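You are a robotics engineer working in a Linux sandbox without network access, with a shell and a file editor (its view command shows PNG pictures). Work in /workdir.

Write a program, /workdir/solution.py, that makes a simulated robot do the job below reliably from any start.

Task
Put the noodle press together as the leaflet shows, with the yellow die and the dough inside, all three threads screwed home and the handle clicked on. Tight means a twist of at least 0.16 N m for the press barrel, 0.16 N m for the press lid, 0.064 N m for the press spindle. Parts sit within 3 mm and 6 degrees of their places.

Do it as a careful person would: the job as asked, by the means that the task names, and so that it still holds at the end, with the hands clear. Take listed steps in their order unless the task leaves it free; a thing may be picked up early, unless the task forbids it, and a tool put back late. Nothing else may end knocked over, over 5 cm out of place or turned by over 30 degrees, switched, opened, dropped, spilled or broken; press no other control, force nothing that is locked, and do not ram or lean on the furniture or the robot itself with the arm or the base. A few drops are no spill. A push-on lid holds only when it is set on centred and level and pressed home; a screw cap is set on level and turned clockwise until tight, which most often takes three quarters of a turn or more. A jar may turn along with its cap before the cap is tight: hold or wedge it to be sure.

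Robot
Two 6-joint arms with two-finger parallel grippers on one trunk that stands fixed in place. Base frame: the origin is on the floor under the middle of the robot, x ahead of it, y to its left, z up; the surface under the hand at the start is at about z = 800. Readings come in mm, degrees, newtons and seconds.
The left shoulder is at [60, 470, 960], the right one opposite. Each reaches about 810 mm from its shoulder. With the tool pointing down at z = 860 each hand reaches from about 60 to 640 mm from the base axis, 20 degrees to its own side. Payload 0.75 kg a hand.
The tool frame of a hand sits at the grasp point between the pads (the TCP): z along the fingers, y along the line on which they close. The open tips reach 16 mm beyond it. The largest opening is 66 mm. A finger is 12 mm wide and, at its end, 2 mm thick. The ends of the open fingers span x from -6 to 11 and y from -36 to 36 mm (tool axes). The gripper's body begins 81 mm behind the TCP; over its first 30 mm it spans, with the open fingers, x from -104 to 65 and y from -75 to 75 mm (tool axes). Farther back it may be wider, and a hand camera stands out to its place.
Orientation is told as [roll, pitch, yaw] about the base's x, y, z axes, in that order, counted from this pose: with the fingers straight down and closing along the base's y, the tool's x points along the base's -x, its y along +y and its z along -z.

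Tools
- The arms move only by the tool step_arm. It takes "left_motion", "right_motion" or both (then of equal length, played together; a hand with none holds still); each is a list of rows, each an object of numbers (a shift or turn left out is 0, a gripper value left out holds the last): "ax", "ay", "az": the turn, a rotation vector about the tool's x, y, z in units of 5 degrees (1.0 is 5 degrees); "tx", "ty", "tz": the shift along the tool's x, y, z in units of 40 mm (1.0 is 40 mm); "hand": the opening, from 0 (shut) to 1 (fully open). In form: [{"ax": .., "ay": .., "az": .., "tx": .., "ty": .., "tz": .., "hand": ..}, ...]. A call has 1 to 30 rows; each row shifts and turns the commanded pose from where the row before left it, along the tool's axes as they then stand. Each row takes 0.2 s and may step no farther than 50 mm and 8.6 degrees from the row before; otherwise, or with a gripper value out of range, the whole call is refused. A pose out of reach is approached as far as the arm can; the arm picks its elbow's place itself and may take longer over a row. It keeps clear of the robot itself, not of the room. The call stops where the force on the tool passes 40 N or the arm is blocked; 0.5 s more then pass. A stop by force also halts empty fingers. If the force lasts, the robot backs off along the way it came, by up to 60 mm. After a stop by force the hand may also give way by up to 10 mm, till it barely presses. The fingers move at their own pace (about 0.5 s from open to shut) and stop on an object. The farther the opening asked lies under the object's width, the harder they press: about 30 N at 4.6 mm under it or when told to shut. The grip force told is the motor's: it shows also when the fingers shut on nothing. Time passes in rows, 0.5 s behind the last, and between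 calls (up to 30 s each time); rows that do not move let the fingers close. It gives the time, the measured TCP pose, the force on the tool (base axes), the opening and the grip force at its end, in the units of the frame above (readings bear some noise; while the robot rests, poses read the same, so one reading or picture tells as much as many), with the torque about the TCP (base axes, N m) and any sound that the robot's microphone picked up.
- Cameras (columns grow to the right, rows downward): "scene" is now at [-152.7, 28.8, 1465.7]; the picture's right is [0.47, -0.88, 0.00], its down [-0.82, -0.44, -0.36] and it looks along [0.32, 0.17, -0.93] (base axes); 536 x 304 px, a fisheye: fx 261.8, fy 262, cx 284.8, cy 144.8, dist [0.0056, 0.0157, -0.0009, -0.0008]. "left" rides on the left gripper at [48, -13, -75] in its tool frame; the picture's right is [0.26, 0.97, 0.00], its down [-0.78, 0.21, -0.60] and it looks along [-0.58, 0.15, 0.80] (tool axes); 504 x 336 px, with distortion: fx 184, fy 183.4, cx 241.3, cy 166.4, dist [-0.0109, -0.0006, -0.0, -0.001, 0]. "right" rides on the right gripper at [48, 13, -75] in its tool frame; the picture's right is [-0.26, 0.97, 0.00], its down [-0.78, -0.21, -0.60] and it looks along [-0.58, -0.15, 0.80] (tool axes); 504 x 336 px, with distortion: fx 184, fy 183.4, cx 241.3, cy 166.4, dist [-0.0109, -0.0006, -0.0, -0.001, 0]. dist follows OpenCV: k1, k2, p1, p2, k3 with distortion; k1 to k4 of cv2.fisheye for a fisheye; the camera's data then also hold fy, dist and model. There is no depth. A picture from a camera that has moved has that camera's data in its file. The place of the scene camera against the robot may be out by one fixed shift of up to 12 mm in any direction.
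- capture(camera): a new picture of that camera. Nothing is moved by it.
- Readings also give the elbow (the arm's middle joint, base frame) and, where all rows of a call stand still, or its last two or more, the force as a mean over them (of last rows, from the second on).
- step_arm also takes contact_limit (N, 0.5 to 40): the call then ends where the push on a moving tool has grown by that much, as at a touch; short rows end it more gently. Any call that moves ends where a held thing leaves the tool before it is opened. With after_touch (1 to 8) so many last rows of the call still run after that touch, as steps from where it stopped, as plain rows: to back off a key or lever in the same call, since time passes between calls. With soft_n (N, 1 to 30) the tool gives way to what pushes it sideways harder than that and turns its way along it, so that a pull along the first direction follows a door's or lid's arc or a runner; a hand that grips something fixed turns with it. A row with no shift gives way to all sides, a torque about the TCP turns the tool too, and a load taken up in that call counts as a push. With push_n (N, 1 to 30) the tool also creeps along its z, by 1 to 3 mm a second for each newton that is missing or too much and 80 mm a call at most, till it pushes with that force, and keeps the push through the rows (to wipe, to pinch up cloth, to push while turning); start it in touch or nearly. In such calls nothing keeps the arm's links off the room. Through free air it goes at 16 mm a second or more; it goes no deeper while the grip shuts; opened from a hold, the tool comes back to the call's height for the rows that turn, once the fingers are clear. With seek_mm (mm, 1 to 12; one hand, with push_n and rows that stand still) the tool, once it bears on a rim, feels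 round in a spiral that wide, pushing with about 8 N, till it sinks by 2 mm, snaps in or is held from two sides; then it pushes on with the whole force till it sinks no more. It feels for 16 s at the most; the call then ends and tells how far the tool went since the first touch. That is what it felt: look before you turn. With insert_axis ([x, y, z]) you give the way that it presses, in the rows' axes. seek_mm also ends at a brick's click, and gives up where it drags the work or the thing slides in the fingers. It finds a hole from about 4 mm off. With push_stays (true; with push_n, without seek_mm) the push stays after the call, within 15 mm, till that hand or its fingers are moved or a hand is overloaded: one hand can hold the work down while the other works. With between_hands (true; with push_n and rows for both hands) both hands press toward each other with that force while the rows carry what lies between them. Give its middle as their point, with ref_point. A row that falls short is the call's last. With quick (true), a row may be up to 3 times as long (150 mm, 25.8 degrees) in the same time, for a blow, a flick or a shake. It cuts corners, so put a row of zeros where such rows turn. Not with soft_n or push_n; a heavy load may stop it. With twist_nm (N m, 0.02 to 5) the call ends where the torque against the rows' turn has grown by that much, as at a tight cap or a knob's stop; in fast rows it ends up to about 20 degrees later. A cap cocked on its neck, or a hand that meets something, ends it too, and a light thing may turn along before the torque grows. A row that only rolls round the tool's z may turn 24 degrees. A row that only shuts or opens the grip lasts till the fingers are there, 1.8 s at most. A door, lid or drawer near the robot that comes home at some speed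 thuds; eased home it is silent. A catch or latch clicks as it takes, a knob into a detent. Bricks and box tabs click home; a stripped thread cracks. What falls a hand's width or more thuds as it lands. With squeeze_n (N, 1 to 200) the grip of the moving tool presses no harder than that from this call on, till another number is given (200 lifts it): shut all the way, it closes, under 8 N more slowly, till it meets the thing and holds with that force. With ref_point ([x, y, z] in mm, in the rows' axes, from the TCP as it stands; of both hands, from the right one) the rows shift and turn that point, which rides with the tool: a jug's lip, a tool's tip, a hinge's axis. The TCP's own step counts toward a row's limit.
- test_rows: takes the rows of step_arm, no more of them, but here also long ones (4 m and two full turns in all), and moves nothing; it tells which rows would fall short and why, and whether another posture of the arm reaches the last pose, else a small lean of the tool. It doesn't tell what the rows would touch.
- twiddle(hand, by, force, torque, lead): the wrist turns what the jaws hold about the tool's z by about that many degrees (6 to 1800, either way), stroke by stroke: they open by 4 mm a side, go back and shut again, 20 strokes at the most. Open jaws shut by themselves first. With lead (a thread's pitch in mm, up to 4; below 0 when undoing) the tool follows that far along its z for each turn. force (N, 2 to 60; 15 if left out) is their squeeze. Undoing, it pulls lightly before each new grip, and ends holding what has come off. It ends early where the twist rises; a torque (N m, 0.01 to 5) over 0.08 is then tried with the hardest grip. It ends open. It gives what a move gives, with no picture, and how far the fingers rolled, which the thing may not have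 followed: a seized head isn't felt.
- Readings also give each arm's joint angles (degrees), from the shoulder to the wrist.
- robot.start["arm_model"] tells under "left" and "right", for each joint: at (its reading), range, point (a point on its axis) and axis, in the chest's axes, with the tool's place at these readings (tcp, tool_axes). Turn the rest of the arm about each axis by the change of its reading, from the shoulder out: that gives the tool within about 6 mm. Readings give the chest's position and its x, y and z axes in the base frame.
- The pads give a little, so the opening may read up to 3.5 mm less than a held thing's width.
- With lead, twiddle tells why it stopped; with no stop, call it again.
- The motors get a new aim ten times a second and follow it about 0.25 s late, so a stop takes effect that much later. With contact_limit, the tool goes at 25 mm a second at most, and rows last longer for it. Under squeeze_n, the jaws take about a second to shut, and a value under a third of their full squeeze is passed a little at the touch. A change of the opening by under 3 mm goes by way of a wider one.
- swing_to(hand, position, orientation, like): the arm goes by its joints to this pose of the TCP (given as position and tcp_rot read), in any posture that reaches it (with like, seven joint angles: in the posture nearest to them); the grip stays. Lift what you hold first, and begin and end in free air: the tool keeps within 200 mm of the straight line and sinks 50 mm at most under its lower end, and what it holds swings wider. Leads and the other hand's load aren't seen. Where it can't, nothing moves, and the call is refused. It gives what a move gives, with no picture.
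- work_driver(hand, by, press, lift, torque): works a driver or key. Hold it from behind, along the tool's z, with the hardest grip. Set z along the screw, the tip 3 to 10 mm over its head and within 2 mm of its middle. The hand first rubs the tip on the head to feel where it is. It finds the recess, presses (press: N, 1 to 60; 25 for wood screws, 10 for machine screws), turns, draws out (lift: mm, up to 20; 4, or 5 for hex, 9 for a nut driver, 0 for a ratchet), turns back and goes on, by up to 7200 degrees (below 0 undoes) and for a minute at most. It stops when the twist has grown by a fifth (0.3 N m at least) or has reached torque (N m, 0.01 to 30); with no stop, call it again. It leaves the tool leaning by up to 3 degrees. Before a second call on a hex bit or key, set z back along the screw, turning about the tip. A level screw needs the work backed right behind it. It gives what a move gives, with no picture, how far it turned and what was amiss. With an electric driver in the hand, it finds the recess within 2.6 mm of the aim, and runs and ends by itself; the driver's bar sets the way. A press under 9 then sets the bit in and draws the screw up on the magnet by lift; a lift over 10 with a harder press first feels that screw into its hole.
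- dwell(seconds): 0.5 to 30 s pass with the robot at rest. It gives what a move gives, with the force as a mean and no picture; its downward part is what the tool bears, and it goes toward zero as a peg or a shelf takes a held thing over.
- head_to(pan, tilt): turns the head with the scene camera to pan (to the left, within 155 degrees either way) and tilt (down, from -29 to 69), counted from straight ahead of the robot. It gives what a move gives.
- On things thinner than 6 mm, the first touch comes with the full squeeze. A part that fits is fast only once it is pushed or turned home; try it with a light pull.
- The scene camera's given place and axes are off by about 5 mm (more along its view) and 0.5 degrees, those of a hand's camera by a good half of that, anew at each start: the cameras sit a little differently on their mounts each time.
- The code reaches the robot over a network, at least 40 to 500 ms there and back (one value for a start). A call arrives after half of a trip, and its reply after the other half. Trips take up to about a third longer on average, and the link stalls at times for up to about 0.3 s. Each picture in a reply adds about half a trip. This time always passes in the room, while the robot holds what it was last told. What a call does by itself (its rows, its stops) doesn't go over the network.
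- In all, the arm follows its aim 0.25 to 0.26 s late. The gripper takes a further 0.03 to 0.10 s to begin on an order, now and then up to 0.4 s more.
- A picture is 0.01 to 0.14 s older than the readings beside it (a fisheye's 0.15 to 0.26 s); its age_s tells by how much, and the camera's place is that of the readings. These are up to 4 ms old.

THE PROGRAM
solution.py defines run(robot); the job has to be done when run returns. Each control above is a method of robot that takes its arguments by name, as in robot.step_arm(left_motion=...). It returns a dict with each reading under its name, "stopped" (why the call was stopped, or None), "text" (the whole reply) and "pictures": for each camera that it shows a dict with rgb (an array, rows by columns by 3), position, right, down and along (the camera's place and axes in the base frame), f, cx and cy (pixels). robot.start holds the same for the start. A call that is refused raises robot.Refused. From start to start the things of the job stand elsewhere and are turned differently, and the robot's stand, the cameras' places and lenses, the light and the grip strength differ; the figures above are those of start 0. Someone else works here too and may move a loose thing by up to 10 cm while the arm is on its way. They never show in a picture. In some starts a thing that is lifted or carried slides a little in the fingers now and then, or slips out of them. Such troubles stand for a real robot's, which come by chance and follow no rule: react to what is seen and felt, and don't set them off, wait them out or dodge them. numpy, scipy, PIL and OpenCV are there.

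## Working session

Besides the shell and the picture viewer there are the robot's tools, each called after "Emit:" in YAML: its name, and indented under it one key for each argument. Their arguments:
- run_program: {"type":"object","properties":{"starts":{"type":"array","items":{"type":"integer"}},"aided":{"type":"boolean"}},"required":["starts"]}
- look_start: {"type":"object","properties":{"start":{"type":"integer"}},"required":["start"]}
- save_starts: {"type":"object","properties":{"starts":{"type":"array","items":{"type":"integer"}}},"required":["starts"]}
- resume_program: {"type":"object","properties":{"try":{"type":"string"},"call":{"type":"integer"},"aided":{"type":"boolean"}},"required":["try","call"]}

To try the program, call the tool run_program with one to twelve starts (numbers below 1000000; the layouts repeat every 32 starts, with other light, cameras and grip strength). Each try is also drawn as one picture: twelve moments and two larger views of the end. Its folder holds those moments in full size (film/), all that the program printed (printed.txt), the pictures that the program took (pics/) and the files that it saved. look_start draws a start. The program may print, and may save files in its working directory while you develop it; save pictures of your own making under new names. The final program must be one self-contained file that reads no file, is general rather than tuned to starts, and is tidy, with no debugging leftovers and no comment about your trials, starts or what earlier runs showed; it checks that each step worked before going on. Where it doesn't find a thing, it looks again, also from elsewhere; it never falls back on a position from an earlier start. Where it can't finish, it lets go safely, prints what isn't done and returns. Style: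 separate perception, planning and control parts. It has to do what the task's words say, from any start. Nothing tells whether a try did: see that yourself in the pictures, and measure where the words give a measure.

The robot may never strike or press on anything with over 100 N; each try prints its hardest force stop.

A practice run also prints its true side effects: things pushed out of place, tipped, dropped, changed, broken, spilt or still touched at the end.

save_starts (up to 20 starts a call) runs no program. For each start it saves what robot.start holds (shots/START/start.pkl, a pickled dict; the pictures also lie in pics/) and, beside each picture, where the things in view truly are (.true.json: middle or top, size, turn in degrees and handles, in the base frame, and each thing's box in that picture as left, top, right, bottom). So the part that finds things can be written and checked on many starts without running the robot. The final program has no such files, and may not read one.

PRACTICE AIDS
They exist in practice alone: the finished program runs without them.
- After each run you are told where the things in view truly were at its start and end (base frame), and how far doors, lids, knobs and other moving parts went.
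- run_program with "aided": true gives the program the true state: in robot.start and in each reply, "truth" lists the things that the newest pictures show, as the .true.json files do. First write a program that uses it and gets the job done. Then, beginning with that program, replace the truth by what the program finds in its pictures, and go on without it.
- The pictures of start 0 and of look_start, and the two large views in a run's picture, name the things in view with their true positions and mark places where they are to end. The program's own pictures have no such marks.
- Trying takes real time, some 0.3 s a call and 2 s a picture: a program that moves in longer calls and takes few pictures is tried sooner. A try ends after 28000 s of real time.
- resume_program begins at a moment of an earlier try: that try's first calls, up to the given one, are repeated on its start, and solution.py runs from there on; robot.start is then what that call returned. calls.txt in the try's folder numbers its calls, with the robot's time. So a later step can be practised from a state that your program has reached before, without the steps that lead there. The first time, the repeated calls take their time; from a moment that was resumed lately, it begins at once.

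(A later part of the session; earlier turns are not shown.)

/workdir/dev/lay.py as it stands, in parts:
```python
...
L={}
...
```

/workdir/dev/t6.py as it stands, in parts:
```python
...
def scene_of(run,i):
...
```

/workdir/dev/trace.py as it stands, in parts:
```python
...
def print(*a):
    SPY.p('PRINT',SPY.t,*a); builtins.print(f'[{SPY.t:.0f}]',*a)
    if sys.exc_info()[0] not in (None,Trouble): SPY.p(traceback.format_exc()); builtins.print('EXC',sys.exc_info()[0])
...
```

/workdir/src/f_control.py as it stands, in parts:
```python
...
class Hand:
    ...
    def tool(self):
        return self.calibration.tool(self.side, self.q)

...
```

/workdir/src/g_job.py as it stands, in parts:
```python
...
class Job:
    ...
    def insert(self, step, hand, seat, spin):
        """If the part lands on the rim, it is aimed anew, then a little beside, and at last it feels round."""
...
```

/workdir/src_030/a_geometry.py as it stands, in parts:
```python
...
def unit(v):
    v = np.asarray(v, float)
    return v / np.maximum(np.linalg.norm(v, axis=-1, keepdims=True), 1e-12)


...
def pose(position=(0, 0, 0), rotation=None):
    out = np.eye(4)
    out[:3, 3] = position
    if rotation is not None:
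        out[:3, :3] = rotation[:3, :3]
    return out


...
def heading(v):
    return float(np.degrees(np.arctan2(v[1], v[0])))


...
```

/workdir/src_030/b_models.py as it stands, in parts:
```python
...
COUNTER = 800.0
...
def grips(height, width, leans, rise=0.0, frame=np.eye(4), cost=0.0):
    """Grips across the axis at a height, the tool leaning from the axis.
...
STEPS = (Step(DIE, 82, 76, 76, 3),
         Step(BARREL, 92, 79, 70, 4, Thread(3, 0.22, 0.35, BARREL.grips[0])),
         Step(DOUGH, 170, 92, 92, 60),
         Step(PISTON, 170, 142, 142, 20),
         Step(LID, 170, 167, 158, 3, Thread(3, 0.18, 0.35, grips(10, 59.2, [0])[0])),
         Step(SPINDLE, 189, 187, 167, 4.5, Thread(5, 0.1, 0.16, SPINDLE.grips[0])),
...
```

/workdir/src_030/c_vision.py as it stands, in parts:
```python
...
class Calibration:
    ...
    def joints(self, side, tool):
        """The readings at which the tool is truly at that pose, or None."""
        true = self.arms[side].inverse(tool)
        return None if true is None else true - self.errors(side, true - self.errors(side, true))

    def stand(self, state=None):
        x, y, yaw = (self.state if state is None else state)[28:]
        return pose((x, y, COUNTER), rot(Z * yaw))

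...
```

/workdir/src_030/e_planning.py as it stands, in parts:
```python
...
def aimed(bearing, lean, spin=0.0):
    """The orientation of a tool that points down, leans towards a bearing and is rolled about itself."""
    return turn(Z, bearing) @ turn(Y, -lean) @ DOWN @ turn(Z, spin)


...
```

```bash
cd /workdir; cat src/d_scene.py src/b_models.py
```

```text
# ======================================================================================
# Perception: what stands where
# ======================================================================================

def tiles(xs, ys, step, level=COUNTER + BOARD / 2):
    """The middles of the squares that cover a stretch of the counter."""
    return [np.array([x, y, level]) for x in np.arange(*xs, step) + step / 2 for y in np.arange(*ys, step) + step / 2]


def find_large(view, part, centres, reach, screens=()):
    """The best fit of a large upright thing in a single view."""
    fits = [refine([view], part.solids, fit.pose, (15, 15, 5, 0.7, 0.7, 5), (6, 4, 3, 2, 1, 0.8), screens)
            for fit in distinct(part, search(view, part, centres, reach, screens), 3, 1)]
    return max(fits, key=lambda fit: fit.score, default=Fit(np.eye(4)))


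def levelled(part, where):
    """A pose made truly upright if it is nearly so."""
    return about(apply(where, Z * 0.8 * part.height), swing(where[:3, 2], Z)) @ where if tilt(where) < 5.5 else where


def settled(part, where, views, screens):
    """A fitted pose with the right end up, for the parts whose ends look much alike."""
    if part is BARREL and tilt(where) > 60 and thread_on_top(views, where, screens) < 0:
        where = part.upended(where)
    if part in (BARREL, DOUGH) and tilt(where) > 110:
        where = part.upended(where)
    return levelled(part, where)


def refit_held(view, part, tool, held, screens):
    """The fit of a part between the fingers, where it may have slid or swung; its pose is in the tool's frame."""
    solids, fits = placed(part.solids, inv(PINCH) @ held), []
    for slid in [np.eye(4)] + [shift(z=down) @ turn(Y, swung) for down in (0, 7) for swung in (0, -14, 14, -32, 32)][1:]:
        fits.append(refine([view], solids, tool @ PINCH @ slid, (2.5, 0.6, 2.5, 1.5, 4, 1.5), (3, 2, 1.5, 1, 0.8), screens))
        if fits[0].score > part.sure + 0.1:
            break
    best = max(fits, key=lambda fit: fit.score * (1 if fit is fits[0] else 0.8))
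    return Fit(inv(tool) @ best.pose @ inv(PINCH) @ held, best.score, best.share)


class Ground:
    """A map of the counter from the hands' views: where it is bare or plain, and where its front edge runs."""
    CELL = 4.0
    XS, YS = np.arange(132, 780, CELL), np.arange(-520, 760, CELL)

    def __init__(self, views, screens, stand):
        self.cells = np.stack(np.meshgrid(self.XS, self.YS, [COUNTER + 3], indexing="ij"), -1)[:, :, 0]
        lights, edges = [], []
        for view in views:
            light, uv = blur(view.rgb.max(2).astype(np.float32), 0.7), view.project(self.cells)
            hidden = (sample(view.covered(view.screens + screens), uv) > 0) | ((uv < 0) | (uv > view.size - 1)).any(-1)
            hidden |= (self.cells - view.eye) @ view.camera[:3, 2] < 20
            lights.append(np.ma.array(sample(light / np.percentile(light, 97), uv), mask=hidden))
            steep = np.linalg.norm(np.dstack(gradients(blur(view.lab, 0.7))), axis=2)
            edges.append(np.ma.array(cv2.dilate(sample(steep, uv), np.ones((3, 3))), mask=hidden))
        lights = np.ma.stack(lights)
        middling = np.ma.median(lights, 0)
        known = np.float32(~np.ma.getmaskarray(middling))
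        filled = np.where(known, middling.filled(0), (blur(middling.filled(0) * known, 4) + 1e-3) / (blur(known, 4) + 1e-3))
        self.bright = cv2.morphologyEx(np.uint8(filled > 0.5), cv2.MORPH_OPEN, np.ones((3, 3)))

        darkening = np.ma.log((lights[:, :-2] + 0.05) / (lights[:, 2:] + 0.05))[:, :, np.abs(self.YS - 100) < 400]
        ahead = self.XS[1:-1]
        darkening = np.ma.median(np.ma.hstack(darkening), 1).filled(0) * (BASE_FRONT + 10 < ahead) * (ahead < stand[0, 3] - 50)
        self.edge = ahead[darkening.argmax()] if darkening.max() > 0.15 else BASE_FRONT + 10
        self.bright[self.XS < self.edge + 8] = 0
        self.plain = np.ma.median(np.ma.stack(edges), 0).filled(np.inf) < 5

    def renew(self, later):
        """Takes over from a later map what has become plain."""
        self.bright[later.plain] = later.bright[later.plain]
        self.plain |= later.plain

    @property
    def rooms(self):
        return self._extents(self.bright == 0)

    def _extents(self, mask):
        """For each cell, how far the mask reaches round it."""
        return self.CELL * cv2.distanceTransform(np.pad(np.uint8(mask), 1), cv2.DIST_L2, 5)[1:-1, 1:-1]

    def level_spots(self, radius):
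        """Places on the counter or on a board that are plain that far round."""
        ahead = self.cells[..., 0]
        spots = np.dstack([self.cells[..., :2], COUNTER + BOARD * self.bright])
        wanted = (self._extents(self.plain) > radius) & (ahead > max(self.edge + 35, BASE_FRONT + 60)) & (ahead < self.edge + 360)
        return spots[::3, ::3][wanted[::3, ::3]]

    def _at(self, image, points):
        return image[tuple(np.clip(np.round((points[..., k] - steps[0]) / self.CELL).astype(int), 0, len(steps) - 1)
                           for k, steps in enumerate((self.XS, self.YS)))]

    def room(self, points, overhang=0.0):
        """How far the bare counter reaches round the points."""
        return np.minimum(self._at(self.rooms, points), points[..., 0] - self.edge + overhang)

    def floor(self, points, part, where):
        """The height of the floor under the points, judged by a part that rests on it or on a board."""
        on_board = self._at(self.bright, apply(where, part.skin)).mean() > 0.6 and not 8 < tilt(where) < 70
        return part.lowest(where) + BOARD * self._at(self.bright, points) * (not on_board)


class Scene:
    """What is known of the things on the counter."""
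    DOUBT = 0.04        # a thing seen from afar may score that much less

    def __init__(self, calibration):
        self.calibration = calibration
        self.places = {}        # loose things: their poses
        self.fitted = {}        # parts on the press: their poses in the stand's frame
        self.fast = []          # those of them that are screwed home
        self.ground = None

    @property
    def stand(self):
        return self.calibration.stand()

    def landmark(self):
        """The stand and what is fast on it, in the stand's frame."""
        return STAND.solids + [solid for part in self.fast for solid in placed(part.solids, self.fitted[part])]

    def others(self, *without):
        """The solids of all things but the landmark."""
        poses = {**self.places, **{part: self.stand @ where for part, where in self.fitted.items() if part not in self.fast}}
        return [solid for part, where in poses.items() if part not in without for solid in placed(part.solids, where)]

    def things(self, *without):
        return placed(self.landmark(), self.stand) + self.others(*without)

    def obstacles(self, *without):
        """What to keep clear of on the way: the things, what lies low on the counter, and what stands at its back."""
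        if self.ground is None:
            return self.things(*without) + [box(0, 1500, -1500, 1500, 0, COUNTER + 112)]
        return self.things(*without) + [box(0, 1500, -1500, 1500, 0, COUNTER + 28),
                                        box(self.ground.edge + 470, 1500, -1500, 1500, 0, COUNTER + 300)]

    def find_press(self, view, carried):
        """The fit of the landmark in a view; the search widens till it is found."""
        stand, landmark, screens, fits = self.stand, self.landmark(), self.others() + carried, []
        for guess in (lambda: stand, lambda: search_stand(view, STAND.solids, stand, 36),
                      lambda: find_large(view, STAND, [stand[:3, 3]], 120, carried).pose):
            where = guess()
            fits.append(refine([view], landmark, where @ turn(Z, 180 * (where[:3, 0] @ stand[:3, 0] < 0)), screens=screens))
            if fits[-1].score > STAND.sure + 0.15:
                break
        return max(fits, key=lambda fit: fit.score)

    def track(self, part, view, where):
        """Where a part that is being screwed on stands now, or None."""
        screens = placed(self.landmark(), self.stand)
        fit = refine([view], part.solids, where, (4, 4, 3, 0.7, 0.7, 10), (5, 3, 2, 1.5, 1, 0.8), screens)
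        return pose(levelled(part, fit.pose)[:3, 3], where) if fit.score > 0.3 else None

    def find_on_press(self, step, view, seat):
        """The fit of a part that was set on, in the stand's frame; seat is the stand's pose in that view."""
        part, spin = step.part, pose(rotation=self.fitted[step.part])
        screens = placed(self.landmark(), seat) + self.others(*self.fitted)
        levels = [step.home] if step.inside else np.linspace(step.home, step.rim, int((step.rim - step.home) / 7) + 2)
        fits = [refine([view], part.solids, seat @ shift(z=level) @ spin, (1.5, 1.5, 4, 3, 3, 10), (3, 2, 1.5, 1, 0.8), screens)
                for level in levels]
        best = max(fits, key=lambda fit: fit.score)
        return Fit(inv(seat) @ best.pose, best.score, best.share)

    def take_stock(self, parts, searched, views):
        for part in parts:
            fit = self.find(part, searched, views)
            if fit.score > part.sure - self.DOUBT:
                self.places[part] = settled(part, fit.pose, views, self.things(part))

    def find(self, part, searched, views):
        """Looks for a part all over the counter: the searched views name places, and all views judge them."""
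        screens, tried, best = self.things(part), [], Fit(np.eye(4))
        for view in searched:
            size = 180 if view.fisheye else 120
            centres = tiles((self.ground.edge - 10, self.ground.edge + 440), (-460, 660), size) + [apply(self.stand, 70 * Z)]
            centres = np.array(centres)[view.shows(np.array(centres)) | view.fisheye]
            fits = search(view, part, centres, size / 2, screens) if len(centres) else []
            first = len(tried)
            for fit in fits:
                middle = part.middle(fit.pose)
                if len(tried) >= first + (5 if view.fisheye else 3) or fit.score < 0.4 * fits[0].score:
                    break
                if any(norm(middle - other) < 40 for other in tried):
                    continue
                tried.append(middle)
                seeing = witnesses(part, fit.pose, views, screens)
                if len(seeing) > 1:
                    fit = examine(part, seeing, np.r_[middle[:2], part.lowest(fit.pose)], 30, screens, slack=3)
                    if fit.score > best.score and self.possible(part, fit.pose):
                        best = fit
                    if best.score > part.sure + 0.12:
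                        return best
            if best.score > part.sure - self.DOUBT:
                break
        return best

    def possible(self, part, where):
        """Whether the part could be there: not sunk into the counter or into another thing."""
        middle = part.middle(where)[None]
        return part.lowest(where) > COUNTER - 16 and all(solid.distance(middle)[0] > 0 for solid in self.things(part))


# ======================================================================================
# Models of the things and of the robot
# ======================================================================================

COUNTER = 800.0
BOARD = 10.0        # the thickness of the boards
DOWN = pose(rotation=np.diag([-1.0, 1.0, -1.0]))
PINCH = shift(1, 0, 11)     # where the fingertips bear, in the tool's frame
SIDEWAYS = pose(rotation=np.array([Y, Z, X]).T)
LEG = [(-72, 0), (72, 0), (72, 8), (30, 62), (-30, 62), (-72, 8)]


@dataclass(frozen=True, eq=False)
class Grip:
    """A way to hold a part: the tool's pose in the part's frame, and the width between the fingers."""
    tool: np.ndarray
    width: float
    cost: float


def grips(height, width, leans, rise=0.0, frame=np.eye(4), cost=0.0):
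    """Grips across the axis at a height, the tool leaning from the axis.

    A leaning grip sits higher by rise, and its tips reach past the axis so that the part cannot squirt out.
    """
    past = min(width / 9, (width - 22) / 4)
    return [Grip(frame @ shift(np.sign(lean) * past * ramp(abs(lean), 0, 45), 0, height + rise * ramp(abs(lean), 0, 45))
                 @ turn(Y, -lean) @ DOWN @ inv(PINCH), width, cost + abs(lean) / 90 + 0.4 * (lean < 0)) for lean in leans]


@dataclass(frozen=True, eq=False)
class Part:
    """A thing on the counter. It stands on z = 0; a part of the press has its axis along z, the way it goes in."""
    name: str
    solids: list
    sure: float             # the score from which a fit to the pictures is believed
    tilts: tuple = (0,)     # at which it may come to rest
    turns: float = 0.0      # the range of turns about its axis that look different
    grips: list = ()        # the first is the plain one from above

    @cached_property
    def skin(self):
        return np.vstack([solid.skin(max(7, solid.ball[1] / 8)) for solid in self.solids])

    @cached_property
    def height(self):
        return self.skin[:, 2].max()

    def middle(self, where):
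        return apply(where, Z * self.height / 2)

    def upended(self, where):
        return where @ shift(z=self.height) @ turn(X, 180)

    def lowest(self, where):
        return apply(where, self.skin)[:, 2].min()

    def resting(self, tilted, bearing=0.0):
        """The pose in which it rests on z = 0 with its middle over the origin."""
        where = turn(Z, bearing) @ turn(X, tilted) @ shift(z=-self.height / 2)
        return shift(z=-self.lowest(where)) @ where

    @cached_property
    def postures(self):
        """Resting poses, close enough together to find any other from."""
        radius = np.linalg.norm(self.skin - Z * self.height / 2, axis=1).max()
        found = []
        for angle in self.tilts:
            span = 360 if angle % 180 else self.turns
            count = np.radians(span) * radius / 9 * (1 if self.turns else np.sin(np.radians(angle)))
            bearings = np.linspace(-span / 2, span / 2, max(1, round(count)), endpoint=False)
            found += [self.resting(angle, bearing) for bearing in bearings]
        return found


LEANS = (0, 15, 30, 40, 50, 60, -15, -30, -45)
STEEP = (75, 90, -60, -90)
BACKWARDS = (110, 125, 140, -115, -135)

STAND = Part("stand", [Solid("red", 62, 70, polygon=rounded_rectangle(85, 40, 12)),
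                       Solid("red", 69.6, 83.6, polygon=LEG, frame=SIDEWAYS, ribs=True),
                       Solid("red", -83.6, -69.6, polygon=LEG, frame=SIDEWAYS, ribs=True),
                       Solid("steel", 70, 82, 21.7, bore=16.1)],
             0.55, turns=180, grips=grips(79.5, 43.4, (0, 15, 30), rise=3))
PLATE_RIM = STAND.solids[0].edges(np.zeros(3), 25)[0]
DIE = Part("die", [Solid("yellow", 0, 6.8, 15.2), Solid("yellow", 6.8, 15.5, 22, fillet=0.2)],
           0.55, (0, 24, 90, 156, 180), grips=grips(14.5, 44, LEANS) + grips(12, 44, STEEP + BACKWARDS))
BARREL = Part("barrel", [Solid("steel", 0, 89, 25.5, bore=22.6), Solid("steel", 89, 100.3, 25.5, bore=22.6)],
              0.5, (0, 12, 90), grips=grips(78, 51.2, LEANS[:6] + STEEP, rise=-14) + grips(36, 51.2, BACKWARDS)
              + grips(78, 51.2, LEANS[6:], rise=-14, cost=2))       # with these the camera looks into the bore
DOUGH = Part("dough", [Solid("beige", 0, 49.3, 20.4, fillet=2.7)],
             0.45, (0, 22, 48, 70, 90), grips=grips(43, 41, LEANS + STEEP, rise=-4))
PISTON = Part("piston", [Solid("black", 0, 10.7, 22.3, fillet=0.2), Solid("black", 10.7, 23, 11.3, fillet=0.5)],
              0.4, (0, 21, 90, 138, 180),
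              grips=grips(20, 22, LEANS, rise=2.5) + grips(7, 44, STEEP + BACKWARDS + (45, -45), cost=1))
LID = Part("lid", [Solid("red", 0, 17.3, 29.1), Solid("red", 17.3, 31.6, 12.6, bore=6.7)],
           0.45, (0, 15, 90, 140, 180),
           grips=grips(27.5, 26, LEANS, rise=3) + grips(10, 59.2, STEEP + BACKWARDS + (45, -45), cost=1))
SPINDLE = Part("spindle", [Solid("steel", 0, 63, 5.8), Solid("steel", 63, 78.5, 12.5), Solid("steel", 78.5, 92, 4.9)],
               0.36, (0, 84), grips=grips(69, 26, (0, 15, 30, -7, -50, 45, 60) + STEEP + BACKWARDS, rise=1.5)
               + grips(69, 26, (-15, -30, -40), rise=1.5, cost=3))     # with these the collar hides the foot from the camera
HANDLE = Part("handle", [Solid("black", 0, 31.6, 11.8, fillet=0.5),
                         Solid("brown", -56.5, 56.5, 7.8, frame=shift(z=24) @ SIDEWAYS, fillet=3.5)],
              0.38, (0, 90, 180), turns=180,
              grips=grips(20, 24, LEANS + BACKWARDS, rise=2) + [
                  grip for roll, flip in product((-35, 35, -90, 90, -145, 145, 180), (0, 180))
                  for grip in grips(2, 16, (0, 30), frame=shift(26, 0, 24) @ turn(X, roll) @ turn(Z, flip), cost=1.5)])
PARTS = (DIE, LID, HANDLE, BARREL, DOUGH, PISTON, SPINDLE)      # the plainest to see first

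LEAFLET = Part("leaflet", [Solid("white", -210, 210, polygon=face, frame=turn(Z, -90) @ SIDEWAYS, ribs=True)
                           for face in (rectangle(-96, 96, 0, 1), [(-96, 0), (-95, 0), (39, 265), (38, 265)])],
               0.4, turns=30)
HOLDER = Part("holder", [Solid("white", 0, 30, 12, bore=6)], 0.3)


@dataclass(frozen=True)
class Thread:
    """How a part is screwed on."""
    pitch: float
    binding: float          # the twist (N m) at which running it down ends
    tight: float            # the twist to which it is then tightened
    wrench: Grip            # the grip for that


@dataclass(frozen=True)
class Step:
    """A step of the leaflet. Levels are those of the part's foot over the counter."""
    part: Part
    rim: float              # where it may first touch the press
    rest: float             # where it rests once it is set on
    home: float             # where it ends
    leeway: float           # by how much it may be higher than rest and still count as set on
    thread: Thread = None

    @property
    def inside(self):
        """Whether the part goes into the barrel."""
        return self.rim - self.rest > 20

    @property
    def hover(self):
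        """The level at which it is lined up; a part that goes inside is hard to tell from the barrel's mouth near it."""
        return self.rim + (36 if self.inside else 20)

    @property
    def telling(self):
        """Whether the level at which the part lands tells that it has gone on; if not, it has to be seen centred."""
        return self.rest + self.leeway < self.rim

    def has_gone_on(self, where, attempt):
        """Whether a part in the hand may be let go at that pose on the press; the fingers may keep it from going all the way."""
        centred = norm(where[:2, 3]) < 1.3 + 0.3 * attempt * (not self.telling)
        if where[2, 3] < self.rest + self.leeway:
            return self.telling or centred
        return attempt > 1 and centred and not self.inside and where[2, 3] < self.rim - 0.7

    def holds(self, fit):
        """Whether a fit in the stand's frame shows the part set on: centred, upright and low enough."""
        middle = self.part.middle(fit.pose)
        return (fit.score > 0.25 and norm(middle[:2]) < 4 and tilt(fit.pose) < 8
                and self.home - 5 < fit.pose[2, 3] < self.rest + min(self.leeway, 5) + 1)


STEPS = (Step(DIE, 82, 76, 76, 3),
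         Step(BARREL, 92, 79, 70, 4, Thread(3, 0.22, 0.35, BARREL.grips[0])),
         Step(DOUGH, 170, 92, 92, 60),
         Step(PISTON, 170, 142, 142, 20),
         Step(LID, 170, 167, 158, 3, Thread(3, 0.18, 0.35, grips(10, 59.2, [0])[0])),
         Step(SPINDLE, 189, 187, 167, 4.5, Thread(5, 0.1, 0.16, SPINDLE.grips[0])),
         Step(HANDLE, 259, 248, 245, 5))
HANDHOLDS = {STAND: STAND.grips, BARREL: grips(28, 51.2, (0, 15, 30), frame=shift(z=70))}     # for sliding the press

MAX_OPENING = 66.0

# One finger in the tool's frame, with y counted from its inner face, and the rest of the gripper.
FINGER = [Hull([(8, 0.3, 17.5), (-2, 0.1, 17), (8, 2.3, 16), (-2, 2.3, 16), (17, 24, -30), (18, 4, -30),
                (-26, 6.5, -50), (-22, 22, -50), (17, 30, -50), (18, 6, -50)]),
          Hull([(17, 4, -30), (17, 24, -30), (25, 5, -39), (25, 25, -39), (29, 6, -47), (29, 26, -47),
                (29, 6, -56), (29, 26, -56), (24, 8, -80), (24, 30, -80), (-25, 6.5, -50), (-22, 26, -50),
                (-18, 10, -80), (-18, 30, -80)])]
PALM = [box(-32, 30, -75, 75, -115, -78), box(-108, -32, -24, 24, -148, -90), box(30, 68, -28, 28, -115, -70),
        box(-30, 45, -35, 35, -215, -115)]
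# The three edges of a finger that its camera sees against the room.
FINGER_EDGES = [((6.0, 0.4, 17.5), (0.1, 0.2, 17.0), 6), ((-3.4, 0.5, 12.8), (-18.7, 4.7, -30.0), 24),
                ((8.6, 1.9, 14.9), (12.4, 12.5, -6.1), 16)]
BASE_FRONT = 182.0
TRUNK = [box(-300, 125, -560, 560, 700, 900), box(-300, BASE_FRONT, -620, 620, 700, 815)]
MIRROR = np.diag([1.0, -1.0, 1.0, 1.0])


def fingers(opening):
    one = placed(FINGER, shift(y=max(opening, 0) / 2))
    return one + placed(one, MIRROR)


class Arm:
    """Kinematics of one arm as its motors tell them."""

    def __init__(self, side, start):
        model = start["arm_model"][side]
        points = np.array(model["point"]) + start["chest position"]
        self.shoulder, elbow, wrist = points[1], points[3], points[5]
        self.upper, self.fore = norm(elbow - self.shoulder), norm(wrist - elbow)
        self.hand = norm(np.array(model["tcp"]) + start["chest position"] - wrist)
        self.mirror = np.sign(model["axis"][0][2])
        forward = rot(Z * self.mirror * model["at"][0])[:, 0]
        upper = elbow - self.shoulder
        self.crank = np.degrees(np.arctan2(upper @ forward, upper[2])) - model["at"][1]
        self.low, self.high = np.delete(np.array(model["range"]), 2, axis=0).T

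    def links(self, q):
        """The elbow, the wrist and the tool's pose."""
        base = rot(Z * self.mirror * q[0])
        elbow = self.shoulder + base @ rot(Y * (q[1] + self.crank))[:, 2] * self.upper
        fore = base @ rot(Y * (q[1] + q[2]))
        wrist = elbow + fore[:, 2] * self.fore
        tool = fore @ rot(Z * self.mirror * q[3]) @ rot(Y * q[4]) @ rot(Z * self.mirror * q[5])
        return elbow, wrist, pose(wrist + tool[:, 2] * self.hand, tool)

    def forward(self, q):
        return self.links(q)[2]

    def inverse(self, tool):
        """Joint angles with the elbow up and the forearm least rolled; None beyond the arm's length."""
        wrist = tool[:3, 3] - tool[:3, 2] * self.hand - self.shoulder
        span = norm(wrist)
        if not 120 < span < self.upper + self.fore - 0.5:
            return None
        base = heading(wrist)
        raised = np.degrees(np.arccos((self.upper ** 2 + span ** 2 - self.fore ** 2) / (2 * self.upper * span)))
        bent = np.degrees(np.arccos((span ** 2 - self.upper ** 2 - self.fore ** 2) / (2 * self.upper * self.fore)))
        shoulder, elbow = angle_between(wrist, Z) - raised - self.crank, bent + self.crank
        rest = (rot(Z * base) @ rot(Y * (shoulder + elbow))).T @ tool[:3, :3]
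        roll, pitch, spin = heading(rest[:, 2]), angle_between(rest[:, 2], Z), heading([-rest[2, 0], rest[2, 1]])
        if abs(roll) > 90 and pitch < 60:
            roll, pitch, spin = wrap(roll + 180), -pitch, wrap(spin + 180)
        return np.array([self.mirror * base, shoulder, elbow, self.mirror * roll, pitch, self.mirror * spin])

    def room(self, q):
        """How far the joints are from their ends and the elbow from being stretched."""
        return min((q - self.low).min(), (self.high - q).min(), q[2] - self.crank - 12)

    def loads(self, q):
        """Rough torques of the arm's weight on the shoulder and the elbow (N m)."""
        elbow, wrist, tool = self.links(q)
        ahead = rot(Z * self.mirror * q[0])[:, 0]
        masses = np.array([0.8, 0.8, 0.9]) * 9.81e-3
        levers = np.array([(self.shoulder + elbow) / 2, (elbow + wrist) / 2, wrist + 80 * tool[:3, 2]]) @ ahead
        return np.array([masses @ (levers - self.shoulder @ ahead), masses[1:] @ (levers[1:] - elbow @ ahead)])
```

```bash
cd /workdir; ls; ls dev; ls -d runs/030* 2>/dev/null; cat dev/t6.py; cat dev/lay.py | head -40; cat dev/s dev/l
```

```text
dev
pics
runs
shots
solution.py
src
src_024
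src_025
src_028
src_030
start0
__pycache__
build.py
cal0.py
ck
col0.py
crop.py
data.py
det0.py
det1.py
det2.py
dl.py
ed.py
ep.py
ep2.py
ep3.py
exp
fing.pkl
fing.py
fing2.py
fit0.py
fitshape.py
geo0.py
geo1.pkl
geo1.py
gm.py
l
lay.py
lg.sh
lib.py
m.png
m0.png
m1.png
map0.py
mc.py
mc1.txt
mc2a.txt
mc2b.txt
mont.py
s
sh.py
shape.pkl
shape2.py
shape3.py
show.py
t1.py
t2.py
t3.py
t4.py
t5.py
t6.py
t7.py
t8.py
t9.py
tab.py
tab.txt
trace.py
v0.py
why.py
runs/030_start1
runs/030_start19
runs/030_start20
runs/030_start21
runs/030_start23
runs/030_start24
runs/030_start26
runs/030_start27
runs/030_start28
runs/030_start29
runs/030_start5
runs/030_start7
from sh import *
def scene_of(run,i):
    d=sorted(glob.glob(f'/workdir/runs/{run}*'))[0]; S=shots(run); C=pickle.load(open(d+'/cal.pkl','rb'))
    arms={h:Arm(h,C['start']) for h in('left','right')}; cal=Calibration(arms,C['mounts']); cal.state=C['state']; s=S[i]
    cal.set_stand(s['stand'],1,1); sc=Scene(cal); P={**PART,'leaflet':LEAFLET,'holder':HOLDER}
    sc.places={P[n]:w for n,w in s['places'].items()}; sc.fitted={P[n]:w for n,w in s['fitted'].items()}; sc.fast=[P[n] for n in s['fast']]
    g=sc.ground=Ground.__new__(Ground); g.__dict__.update(C['ground']); g.edge=max(g.edge,192); g.bright[g.XS<g.edge+8]=0; g.__dict__.pop('rooms',0)
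    if hasattr(g,'plains'): g.plain=g.plains>0
    if not hasattr(g,'plain'):
        k=next(i for i,s in enumerate(S) if 'die' in s.get('places',{}))
        vs=[View(s['pic'],cal.camera(s['cam'],s['q']),placed(fingers(s['opening']),cal.tool(s['cam'],s['q']))) for s in S[:k] if 'q' in s]
        sc.ground=Ground(vs,placed(STAND.solids,S[k]['stand'])+placed(LEAFLET.solids,S[k]['places']['leaflet']),S[k]['stand'])
    return sc,Planner(sc,{h:Reach(h,cal) for h in arms}),S
def G(g): return 'none' if g is None else f"{g.side} w{g.grip.width} lean{tilt(g.grip.tool@DOWN):.0f} tool-tilt{tilt(g.tool@DOWN):.0f} hd{heading(g.tool[:3,2]):.0f}"
if __name__=='__main__':
    for r in('023_start12','023_start14','023_start17'):
        sc,pl,S=scene_of(r,21)
        for h in(STAND,BARREL):
            t=time.process_time(); p=pl.dragging(h); print(r,sc.stand[:2,3],pl.site_cost(sc.stand[:3,3]),p and (G(p[0]),p[1],pl.site_cost(sc.stand[:3,3]+p[1])),time.process_time()-t)
    sc,pl,S=scene_of('023_start13',84); t=time.process_time(); c,g=pl.relay(HANDLE); print(c,G(g),time.process_time()-t)
    c,w=pl.putting_down(g.side,HANDLE,g.grip.tool,24,pl.rests(HANDLE)); print(c,w[:3,3],tilt(w),heading(w[:3,0])); sc.places[HANDLE]=w; c,g=pl.direct(STEPS[-1]); print(c,G(g))
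import json,glob,numpy as np
N={'noodle press stand':'stand','yellow noodle die':'die','dough log':'dough','press piston':'piston','press barrel':'barrel','press lid':'lid','press spindle':'spindle','press handle':'handle'}
L={}
for s in range(32):
    L[s]={}
    for f in glob.glob(f'/workdir/shots/{s}/pics/*true.json'):
        for t in json.load(open(f))['things']:
            if t['name'] in N: L[s][N[t['name']]]=t
if __name__=='__main__':
    for n in N.values():
        a=np.array([L[s][n]['centre'][:2] for s in L if n in L[s]])
        print(n,len(a),a.min(0),a.max(0),' '.join(f"{s}:({L[s][n]['centre'][0]:.0f},{L[s][n]['centre'][1]:.0f})t{L[s][n]['tilt']:.0f}" for s in L if n in L[s] and L[s][n]['tilt']>5))
#!/bin/bash
# s RUN FROM TO [n]: log between two patterns, without calls
/workdir/dev/l $1 ${W:-150} | sed -n "/$2/,/$3/p" | grep -v '^ *#\|^bears\|^> release\|^> recover' | sed 's/ cpu[0-9.=]*//' | head -${4:-60}
#!/bin/bash
# l RUN [width]: log without approach legs, routes and press positions
/workdir/dev/lg.sh $1 400 | grep -v 'contact: 6} .* o [0-9.]* [0-9.]* $\|^.\{0,5\}route [0-9]' | sed 's/ at\[.*//' | cut -c1-${2:-190}
```

```bash
cd /workdir; ls runs/030_start20 runs/030_start20/film; W=170 dev/s 030_start20 '> carry_out.*lid' 'zzzz' 90
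```

```text
runs/030_start20:
cal.pkl
calls.txt
film
film.png
log.txt
pics
printed.txt
shots.pkl
solution.py

runs/030_start20/film:
00_0s.png
01_37s.png
02_66s.png
03_105s.png
04_164s.png
05_236s.png
06_303s.png
07_431s.png
08_525s.png
09_740s.png
10_866s.png
11_1004s.png
> carry_out lid t=618.1
dragging now 4.81 stay
@82 examine lid r60 s0.76 [393.7 -64.6 825.4] t1 T[390 -66 825] t0 y-77 z10
direct 1.50 left w26 lean15 tool-tilt15 hd-80
@83 refine pick n1 s0.83 sh0.98 d[-1.3 -1.8 -2.3 0 1 0] 
refine pick n3 s0.83 sh1.00 d[-0.1 0 0.2 0 -0.2 -0.1] 
approach False [-0.1 -0.3 -5.7 0.3 0.2 0.2] 
PRINT 667.6 lid: the fingers met something on the way to it
> carry_out lid t=671.5
dragging now 4.81 stay
@85 examine lid r60 s0.82 [393.6 -64.7 825.4] t1 T[390 -66 825] t0 y-77 z10
direct 1.89 left w26 lean30 tool-tilt30 hd-24
@86 refine pick n1 s0.70 sh1.00 d[0.4 0.9 -3.2 -0.1 0 0] 
refine pick n3 s0.79 sh1.00 d[0 0 0.1 -0.2 -0.2 -0] 
approach True [0.1 -0.3 -0.1 -0.3 0.3 0.1] 
@87 refit_held lid s0.61 sh0.77 d[0.7 0.1 1.1 0 0.4 0] [393.3 -61.5 866.1] t1 T[391 -62 868] t0 y-77 z52 
> set_on lid t=725.1
@88 refit_held lid s0.79 sh0.77 d[-0.1 0.1 0.4 0.2 0.3 -0] [428.7 72.6 1008.2] t1 T[427 72 1009] t1 y-159 z193 
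find_press s0.76 sh0.39 d[-0.4 -0.1 -0.3 -0.2 -0.6 0]
sight rel[0.2 -1.6 192.5] t0.5 
@89 refit_held lid s0.77 sh0.78 d[-0.4 0 -0.4 -0.1 0.8 0] [431 72.9 989.7] t1 T[430 72 991] t0 y-159 z175 
find_press s0.74 sh0.44 d[-0.5 -0.1 -0.1 -0.2 -0.6 0]
sight rel[0.1 0.8 173.9] t0.8 
lowest_level 167 
lower 166.6 (to 161) miss[0 0.7] touch[429.7 70.6 994.6] 
@90 refit_held lid s0.82 sh0.77 d[-1.7 0.2 -0.4 0.3 3.5 0] [429.5 72 982.3] t4 T[428 71 984] t3 y-160 z166 
find_press s0.73 sh0.45 d[-0.4 0 0.1 -0.1 -0.3 0.1]
sight rel[1.5 -0.9 166.5] t3.7 
lower 167.4 (to 161) miss[0.1 1.1] touch[429.7 70.6 994.6] 
@91 refit_held lid s0.80 sh0.76 d[-0.9 0.1 0.2 0.1 1.6 -0] [429.6 73 983.9] t2 T[428 72 985] t1 y-161 z169 
find_press s0.76 sh0.44 d[-0.4 0.1 -0.2 -0.1 -0.4 0]
sight rel[0.3 -0.6 168.2] t1.9 
@92 find_press s0.75 sh0.54 d[0 0.5 0 -0.1 -0.3 -0.1]
find_on_press lid s0.78 sh0.94 [1.7 -0.7 164.9] t0.9 T[428 70 983] t0 y-163 z167 
> screw lid t=757.3
turning left w26 lean2 tool-tilt2 hd-47 
@93 find_press s0.86 sh0.32 d[1.1 0.8 1.7 -0.2 0.4 -0.1]
PRINT 762.1 lid: there is no way for the arm
> carry_out lid t=766.5
@94 find_press s0.84 sh0.34 d[0.6 0.2 1.1 -0.2 0.1 0.2]
find_on_press lid s0.94 sh0.58 [0.7 -2.9 161.4] t2.5 T[428 70 983] t0 y-163 z167 
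> screw lid t=766.5
turning left w26 lean2 tool-tilt2 hd-47 
@95 find_press s0.86 sh0.31 d[0.4 0.3 1.7 -0.2 0 -0]
PRINT 770.5 lid: there is no way for the arm
> carry_out lid t=775
@96 find_press s0.85 sh0.32 d[0.3 0.3 2.2 -0.1 0 -0]
find_on_press lid s0.94 sh0.64 [1.1 -2.2 162.5] t2 T[428 70 983] t0 y-163 z167 
> screw lid t=775
turning left w26 lean2 tool-tilt2 hd-47 
@97 find_press s0.85 sh0.31 d[0.5 -0.2 1.4 -0.1 0.1 -0.1]
@98 find_press s0.85 sh0.23 d[-3.7 -0.3 -1 -0.2 -2.7 -0]
approach True [1.7 0.1 -0.5 -0.2 0.5 0.2] 
@99 track lid d[-0.3 -4.8 3.7] T[428 70 983] t0 y-163 z167 
@100 track lid d[-1.1 -0.7 0] T[427 70 981] t0 y-65 z165 
@101 track lid d[-0.1 0 0.1] T[427 70 978] t0 y33 z163 
@102 track lid d[0.2 -0.1 0.5] T[427 70 977] t0 y-131 z161 
@103 track lid d[-0.2 0 0.8] T[427 70 976] t0 y93 z160 
@104 find_press s0.87 sh0.32 d[2.1 -0.9 0.8 -0.1 0.2 -0.7]
@105 find_press s0.83 sh0.24 d[-2.7 -0.5 -1 0 -2.1 -0.1]
approach True [-0.4 0.1 -0.5 0 -0.1 0.1] 
@106 track lid d[-0.3 -4.2 -0.5] T[427 70 974] t0 y-152 z158 
@107 find_press s0.76 sh0.40 d[1.1 -1.5 -0.3 -0.1 0.2 -0.7]
find_on_press lid s0.75 sh1.00 [1.4 -0.3 158.2] t0.6 T[426 70 974] t0 y-165 z158 
> carry_out spindle t=907
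@109 examine spindle r60 s0.59 [322.6 47.4 846.8] t0 T[320 47 846] t0 y-3 z0
direct 1.81 left w26 lean15 tool-tilt15 hd-35
@110 refine pick n1 s0.63 sh1.00 d[0.7 0.7 0.7 0.5 -1.3 0] 
refine pick n3 s0.62 sh1.00 d[-0.6 -0.1 -0.8 -0.2 0.9 0] 
approach True [-1.7 -0.2 -0.3 0.1 0 -0.1] 
@111 refit_held spindle s0.73 sh0.96 d[2.1 0.4 -0.6 0.3 -0.9 -0] [322.6 49.9 896.2] t1 T[320 49 896] t0 y-2 z50 
> set_on spindle t=938.5
@112 refit_held spindle s0.71 sh0.97 d[0 0.1 0.2 0 -0.1 -0] [426.8 70.6 1052.7] t0 T[425 69 1053] t1 y-15 z207 
find_press s0.77 sh0.66 d[0.4 0.1 -0.1 0.4 0 -0.3]
sight rel[0.3 -0.4 206.8] t0.5 
@113 refit_held spindle s0.71 sh0.96 d[-0.1 0 0 0 0.1 -0] [427.2 69.4 1046.4] t0 T[425 68 1047] t1 y-16 z201 
find_press s0.75 sh0.65 d[0 0.3 -0.1 0.3 0.1 -0.1]
sight rel[1.7 -0.1 200.5] t0.5 
lower 188.9 (to 180) miss[-0.4 -0.5] touch[429.8 70.6 994.5] 
@114 refit_held spindle s0.69 sh0.93 d[-0.3 -0.1 -0.1 -0.1 0.3 -0] [433.3 77.2 1034.7] t1 T[431 76 1035] t0 y-15 z189 
find_press s0.76 sh0.62 d[-0.1 -0.1 0 0.4 0 -0.1]
sight rel[-5.9 6.3 188.6] t0.4 
lower 189.3 (to 180) miss[-2.5 2.1] touch[426.7 70.4 1059.3] 
@115 refit_held spindle s0.71 sh0.91 d[-2.2 -0.2 0.4 -0.1 1.6 0] [424.4 74.6 1035.5] t1 T[423 73 1036] t1 y-15 z190 
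find_press s0.76 sh0.65 d[0.2 0 -0.2 0.4 -0.1 -0]
sight rel[-3.8 -3 189.6] t1 
lower 186.9 (to 180) miss[-0.2 -0.4] touch[428.2 69.7 1056.9] 
@116 refit_held spindle s0.73 sh0.91 d[-0.3 -0.3 0 -0.3 0.3 0] [427 71.4 1032.6] t1 T[425 70 1033] t0 y-14 z187 
find_press s0.76 sh0.58 d[-0.1 -0.2 -0.1 0.5 -0.1 -0.1]
sight rel[0.4 0.9 186.6] t0.4 
```

View /workdir/runs/030_start20/film/00_0s.png

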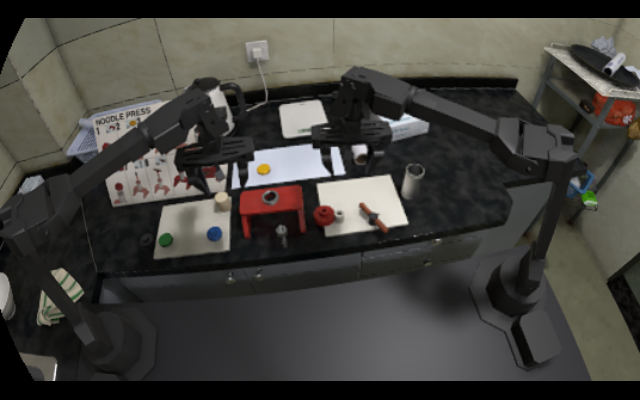

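```bash
cd /workdir; W=170 dev/s 030_start20 '@116' 'zzzz' 60; python3 - <<'E'
import sys; sys.path.insert(0,'dev')
from lay import L
for s in (20,24,27,30,31):
    print(s,{n:(round(t['centre'][0]),round(t['centre'][1]),round(t.get('tilt',0))) for n,t in L[s].items()})
E
```

```text
@116 refit_held spindle s0.73 sh0.91 d[-0.3 -0.3 0 -0.3 0.3 0] [427 71.4 1032.6] t1 T[425 70 1033] t0 y-14 z187 
find_press s0.76 sh0.58 d[-0.1 -0.2 -0.1 0.5 -0.1 -0.1]
sight rel[0.4 0.9 186.6] t0.4 
@117 find_press s0.76 sh0.64 d[0.1 0.1 0.3 0.3 0 -0.1]
find_on_press spindle s0.74 sh0.96 [-0.2 0.1 186.8] t0.3 T[426 70 1033] t0 y-14 z187 
> screw spindle t=977.1
turning none 
PRINT 977.1 spindle: the hand does not get over it to turn it
> carry_out spindle t=981.9
@118 find_press s0.77 sh0.66 d[0.3 0.1 0.1 0.3 0 -0.1]
find_on_press spindle s0.74 sh0.96 [-0.6 -0.2 187.4] t0.3 T[426 70 1033] t0 y-14 z187 
> screw spindle t=981.9
turning none 
PRINT 981.9 spindle: the hand does not get over it to turn it
> carry_out spindle t=986.3
@119 find_press s0.77 sh0.67 d[0 -0.3 0.1 0.2 0 -0.1]
find_on_press spindle s0.74 sh0.97 [-0.3 -0.4 188.5] t0.5 T[426 70 1033] t0 y-14 z187 
> screw spindle t=986.3
turning none 
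PRINT 986.3 spindle: the hand does not get over it to turn it
> carry_out spindle t=989.5
@120 find_press s0.76 sh0.67 d[-0.1 -0.1 0.2 0.2 0 -0]
find_on_press spindle s0.73 sh0.97 [-0.2 -0.3 188.2] t0.5 T[426 70 1033] t0 y-14 z187 
> screw spindle t=989.5
turning none 
PRINT 989.5 spindle: the hand does not get over it to turn it
> carry_out spindle t=992.8
@121 find_press s0.76 sh0.67 d[-0.1 -0.1 0.3 0.1 0 0]
find_on_press spindle s0.74 sh0.97 [-0.4 -0.2 188.2] t0.5 T[426 70 1033] t0 y-14 z187 
> screw spindle t=992.8
turning none 
PRINT 992.8 spindle: the hand does not get over it to turn it
> carry_out spindle t=996
@122 find_press s0.77 sh0.67 d[0 0 0.4 0.1 0 0]
find_on_press spindle s0.73 sh0.97 [-0.3 -0.3 187.8] t0.3 T[426 70 1033] t0 y-14 z187 
> screw spindle t=996
turning none 
PRINT 996 spindle: the hand does not get over it to turn it
PRINT 1003.5 Not done: spindle handle
END t 1003.5 183.511907138
20 {'stand': (428, 70, 0), 'die': (608, 99, 0), 'dough': (471, 216, 0), 'piston': (386, 462, 0), 'barrel': (441, -330, 0), 'lid': (390, -66, 0), 'spindle': (320, 47, 0), 'handle': (351, -192, 0)}
24 {'stand': (435, 120, 0), 'die': (326, 119, 0), 'dough': (479, 389, 0), 'piston': (590, 66, 0), 'barrel': (413, -207, 0), 'lid': (467, -111, 0), 'spindle': (489, 240, 0), 'handle': (309, -195, 0)}
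27 {'stand': (318, 169, 0), 'die': (318, 413, 0), 'dough': (402, 337, 0), 'piston': (214, 372, 18), 'barrel': (360, -28, 0), 'lid': (413, -115, 0), 'spindle': (221, -122, 0), 'handle': (329, -148, 0)}
30 {'stand': (468, 54, 0), 'die': (366, 186, 0), 'dough': (532, 234, 0), 'piston': (501, 415, 0), 'barrel': (386, -187, 0), 'lid': (655, -303, 0), 'spindle': (457, -166, 0), 'handle': (528, -307, 0)}
31 {'stand': (353, 93, 0), 'die': (310, 415, 0), 'dough': (495, 122, 1), 'piston': (360, 220, 0), 'barrel': (372, -37, 0), 'lid': (486, -135, 14), 'spindle': (257, -184, 0), 'handle': (335, -142, 0)}
```

```bash
cd /workdir/dev; cat > t7.py <<'E'
from t6 import *
sc,pl,S=scene_of('030_start20',117)
r=pl.reaches['left']; a=r.arm
print(a.upper,a.fore,a.hand,a.shoulder,a.crank,'edge',sc.ground.edge, sc.stand[:3,3], heading(sc.stand[:3,0]))
for st in (STEPS[1],STEPS[4],STEPS[5]):
    for lean in (0,3,6,9,12):
        out=[]
        for d in range(480,640,5):
            p=a.shoulder*[1,1,0]+d*unit([1,-1,0])+Z*(COUNTER+st.rest+st.part.grips[0].tool[2,3]+8)
            q=r.joints(pose(p,aimed(-45,lean)))
            if q is not None: out.append(d)
        print(st.part.name,lean,max(out,default=0))
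E
OMP_NUM_THREADS=1 python3 t7.py; cd ..; W=190 dev/s 030_start24 '> carry_out die' 'zzzz' 50
```

```text
305.8888360172695 299.9968833171438 199.72796499238663 [ 60.  469.8 960. ] 11.225226441972552 edge 296.0 [427.21  71.24 800.  ] -92.76852671833085
barrel 0 560
barrel 3 570
barrel 6 580
barrel 9 590
barrel 12 605
lid 0 545
lid 3 555
lid 6 565
lid 9 575
lid 12 585
spindle 0 510
spindle 3 520
spindle 6 530
spindle 9 545
spindle 12 555
> carry_out die t=124.2
dragging now 4.06 stay
@22 examine die r60 s0.98 [327.3 115.3 808] t1 T[326 119 808] t0 y-82 z0
direct 0.93 left w44 lean0 tool-tilt0 hd171
@23 refine pick n1 s0.99 sh1.00 d[0.1 0.1 -0.1 0.4 -2.6 0] 
refine pick n3 s0.99 sh1.00 d[0.2 0 -0.2 0.3 -1 0] 
approach True [0.7 0.2 -0.1 0.1 -0.2 -0] 
PRINT 184.8 die: the fingers did not close on it as they should
> carry_out die t=188.4
dragging now 4.06 stay
@25 examine die r60 s0.96 [404.6 88.3 807.3] t1 T[404 92 808] t0 y-81 z0
@27 examine die r60 s0.97 [405.6 87.5 808.4] t1 T[404 92 808] t0 y-81 z0
direct inf none
relay inf none
@36 find die s0.94 [404.1 88.1 808.8] t7 T[404 92 808] t0 y-81 z0
__init__ edge 292
@38 examine die r60 s0.97 [404.8 87.6 807.7] t1 T[404 92 808] t0 y-81 z0
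direct inf none
relay inf none
PRINT 264.9 die: there is no way to grasp it
> carry_out die t=279.1
dragging now 4.06 by [-62.5 -2.5 0] 0.24 left w43.4 lean0 tool-tilt0 hd0
@39 find_press s0.86 sh0.71 d[-0.2 0.3 0.1 0 -0.3 -0.1]
approach True [-0.1 0.1 0.9 -0.1 0 -0] 
@40 find_press s0.82 sh0.69 d[0.3 0.7 0.2 -0.3 -0.1 3.1]
@42 examine die r60 s0.94 [404.5 89.2 805.8] t5 T[404 92 808] t0 y-81 z0
direct inf none
relay inf none
@51 find die s0.00 [0 0 7.8] t0 T[404 92 808] t0 y-81 z0
__init__ edge 292 
@53 examine die r60 s0.93 [404.4 89.8 805.5] t2 T[404 92 808] t0 y-81 z0
direct inf none
relay inf none
PRINT 392.1 die: there is no way to grasp it
> carry_out die t=404.6
@55 examine die r60 s0.89 [404.4 89.2 806.1] t4 T[404 92 808] t0 y-81 z0
direct inf none
relay inf none
@64 find die s0.00 [0 0 7.8] t0 T[404 92 808] t0 y-81 z0
__init__ edge 292 
@66 examine die r60 s0.93 [404.2 89.5 805.6] t5 T[404 92 808] t0 y-81 z0
direct inf none
relay inf none
PRINT 466.7 die: there is no way to grasp it
> carry_out die t=478.5
@68 examine die r60 s0.91 [405.4 89.3 807.2] t2 T[404 92 808] t0 y-81 z0
direct inf none
relay inf none
@77 find die s0.00 [0 0 7.8] t0 T[404 92 808] t0 y-81 z0
__init__ edge 292 
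```

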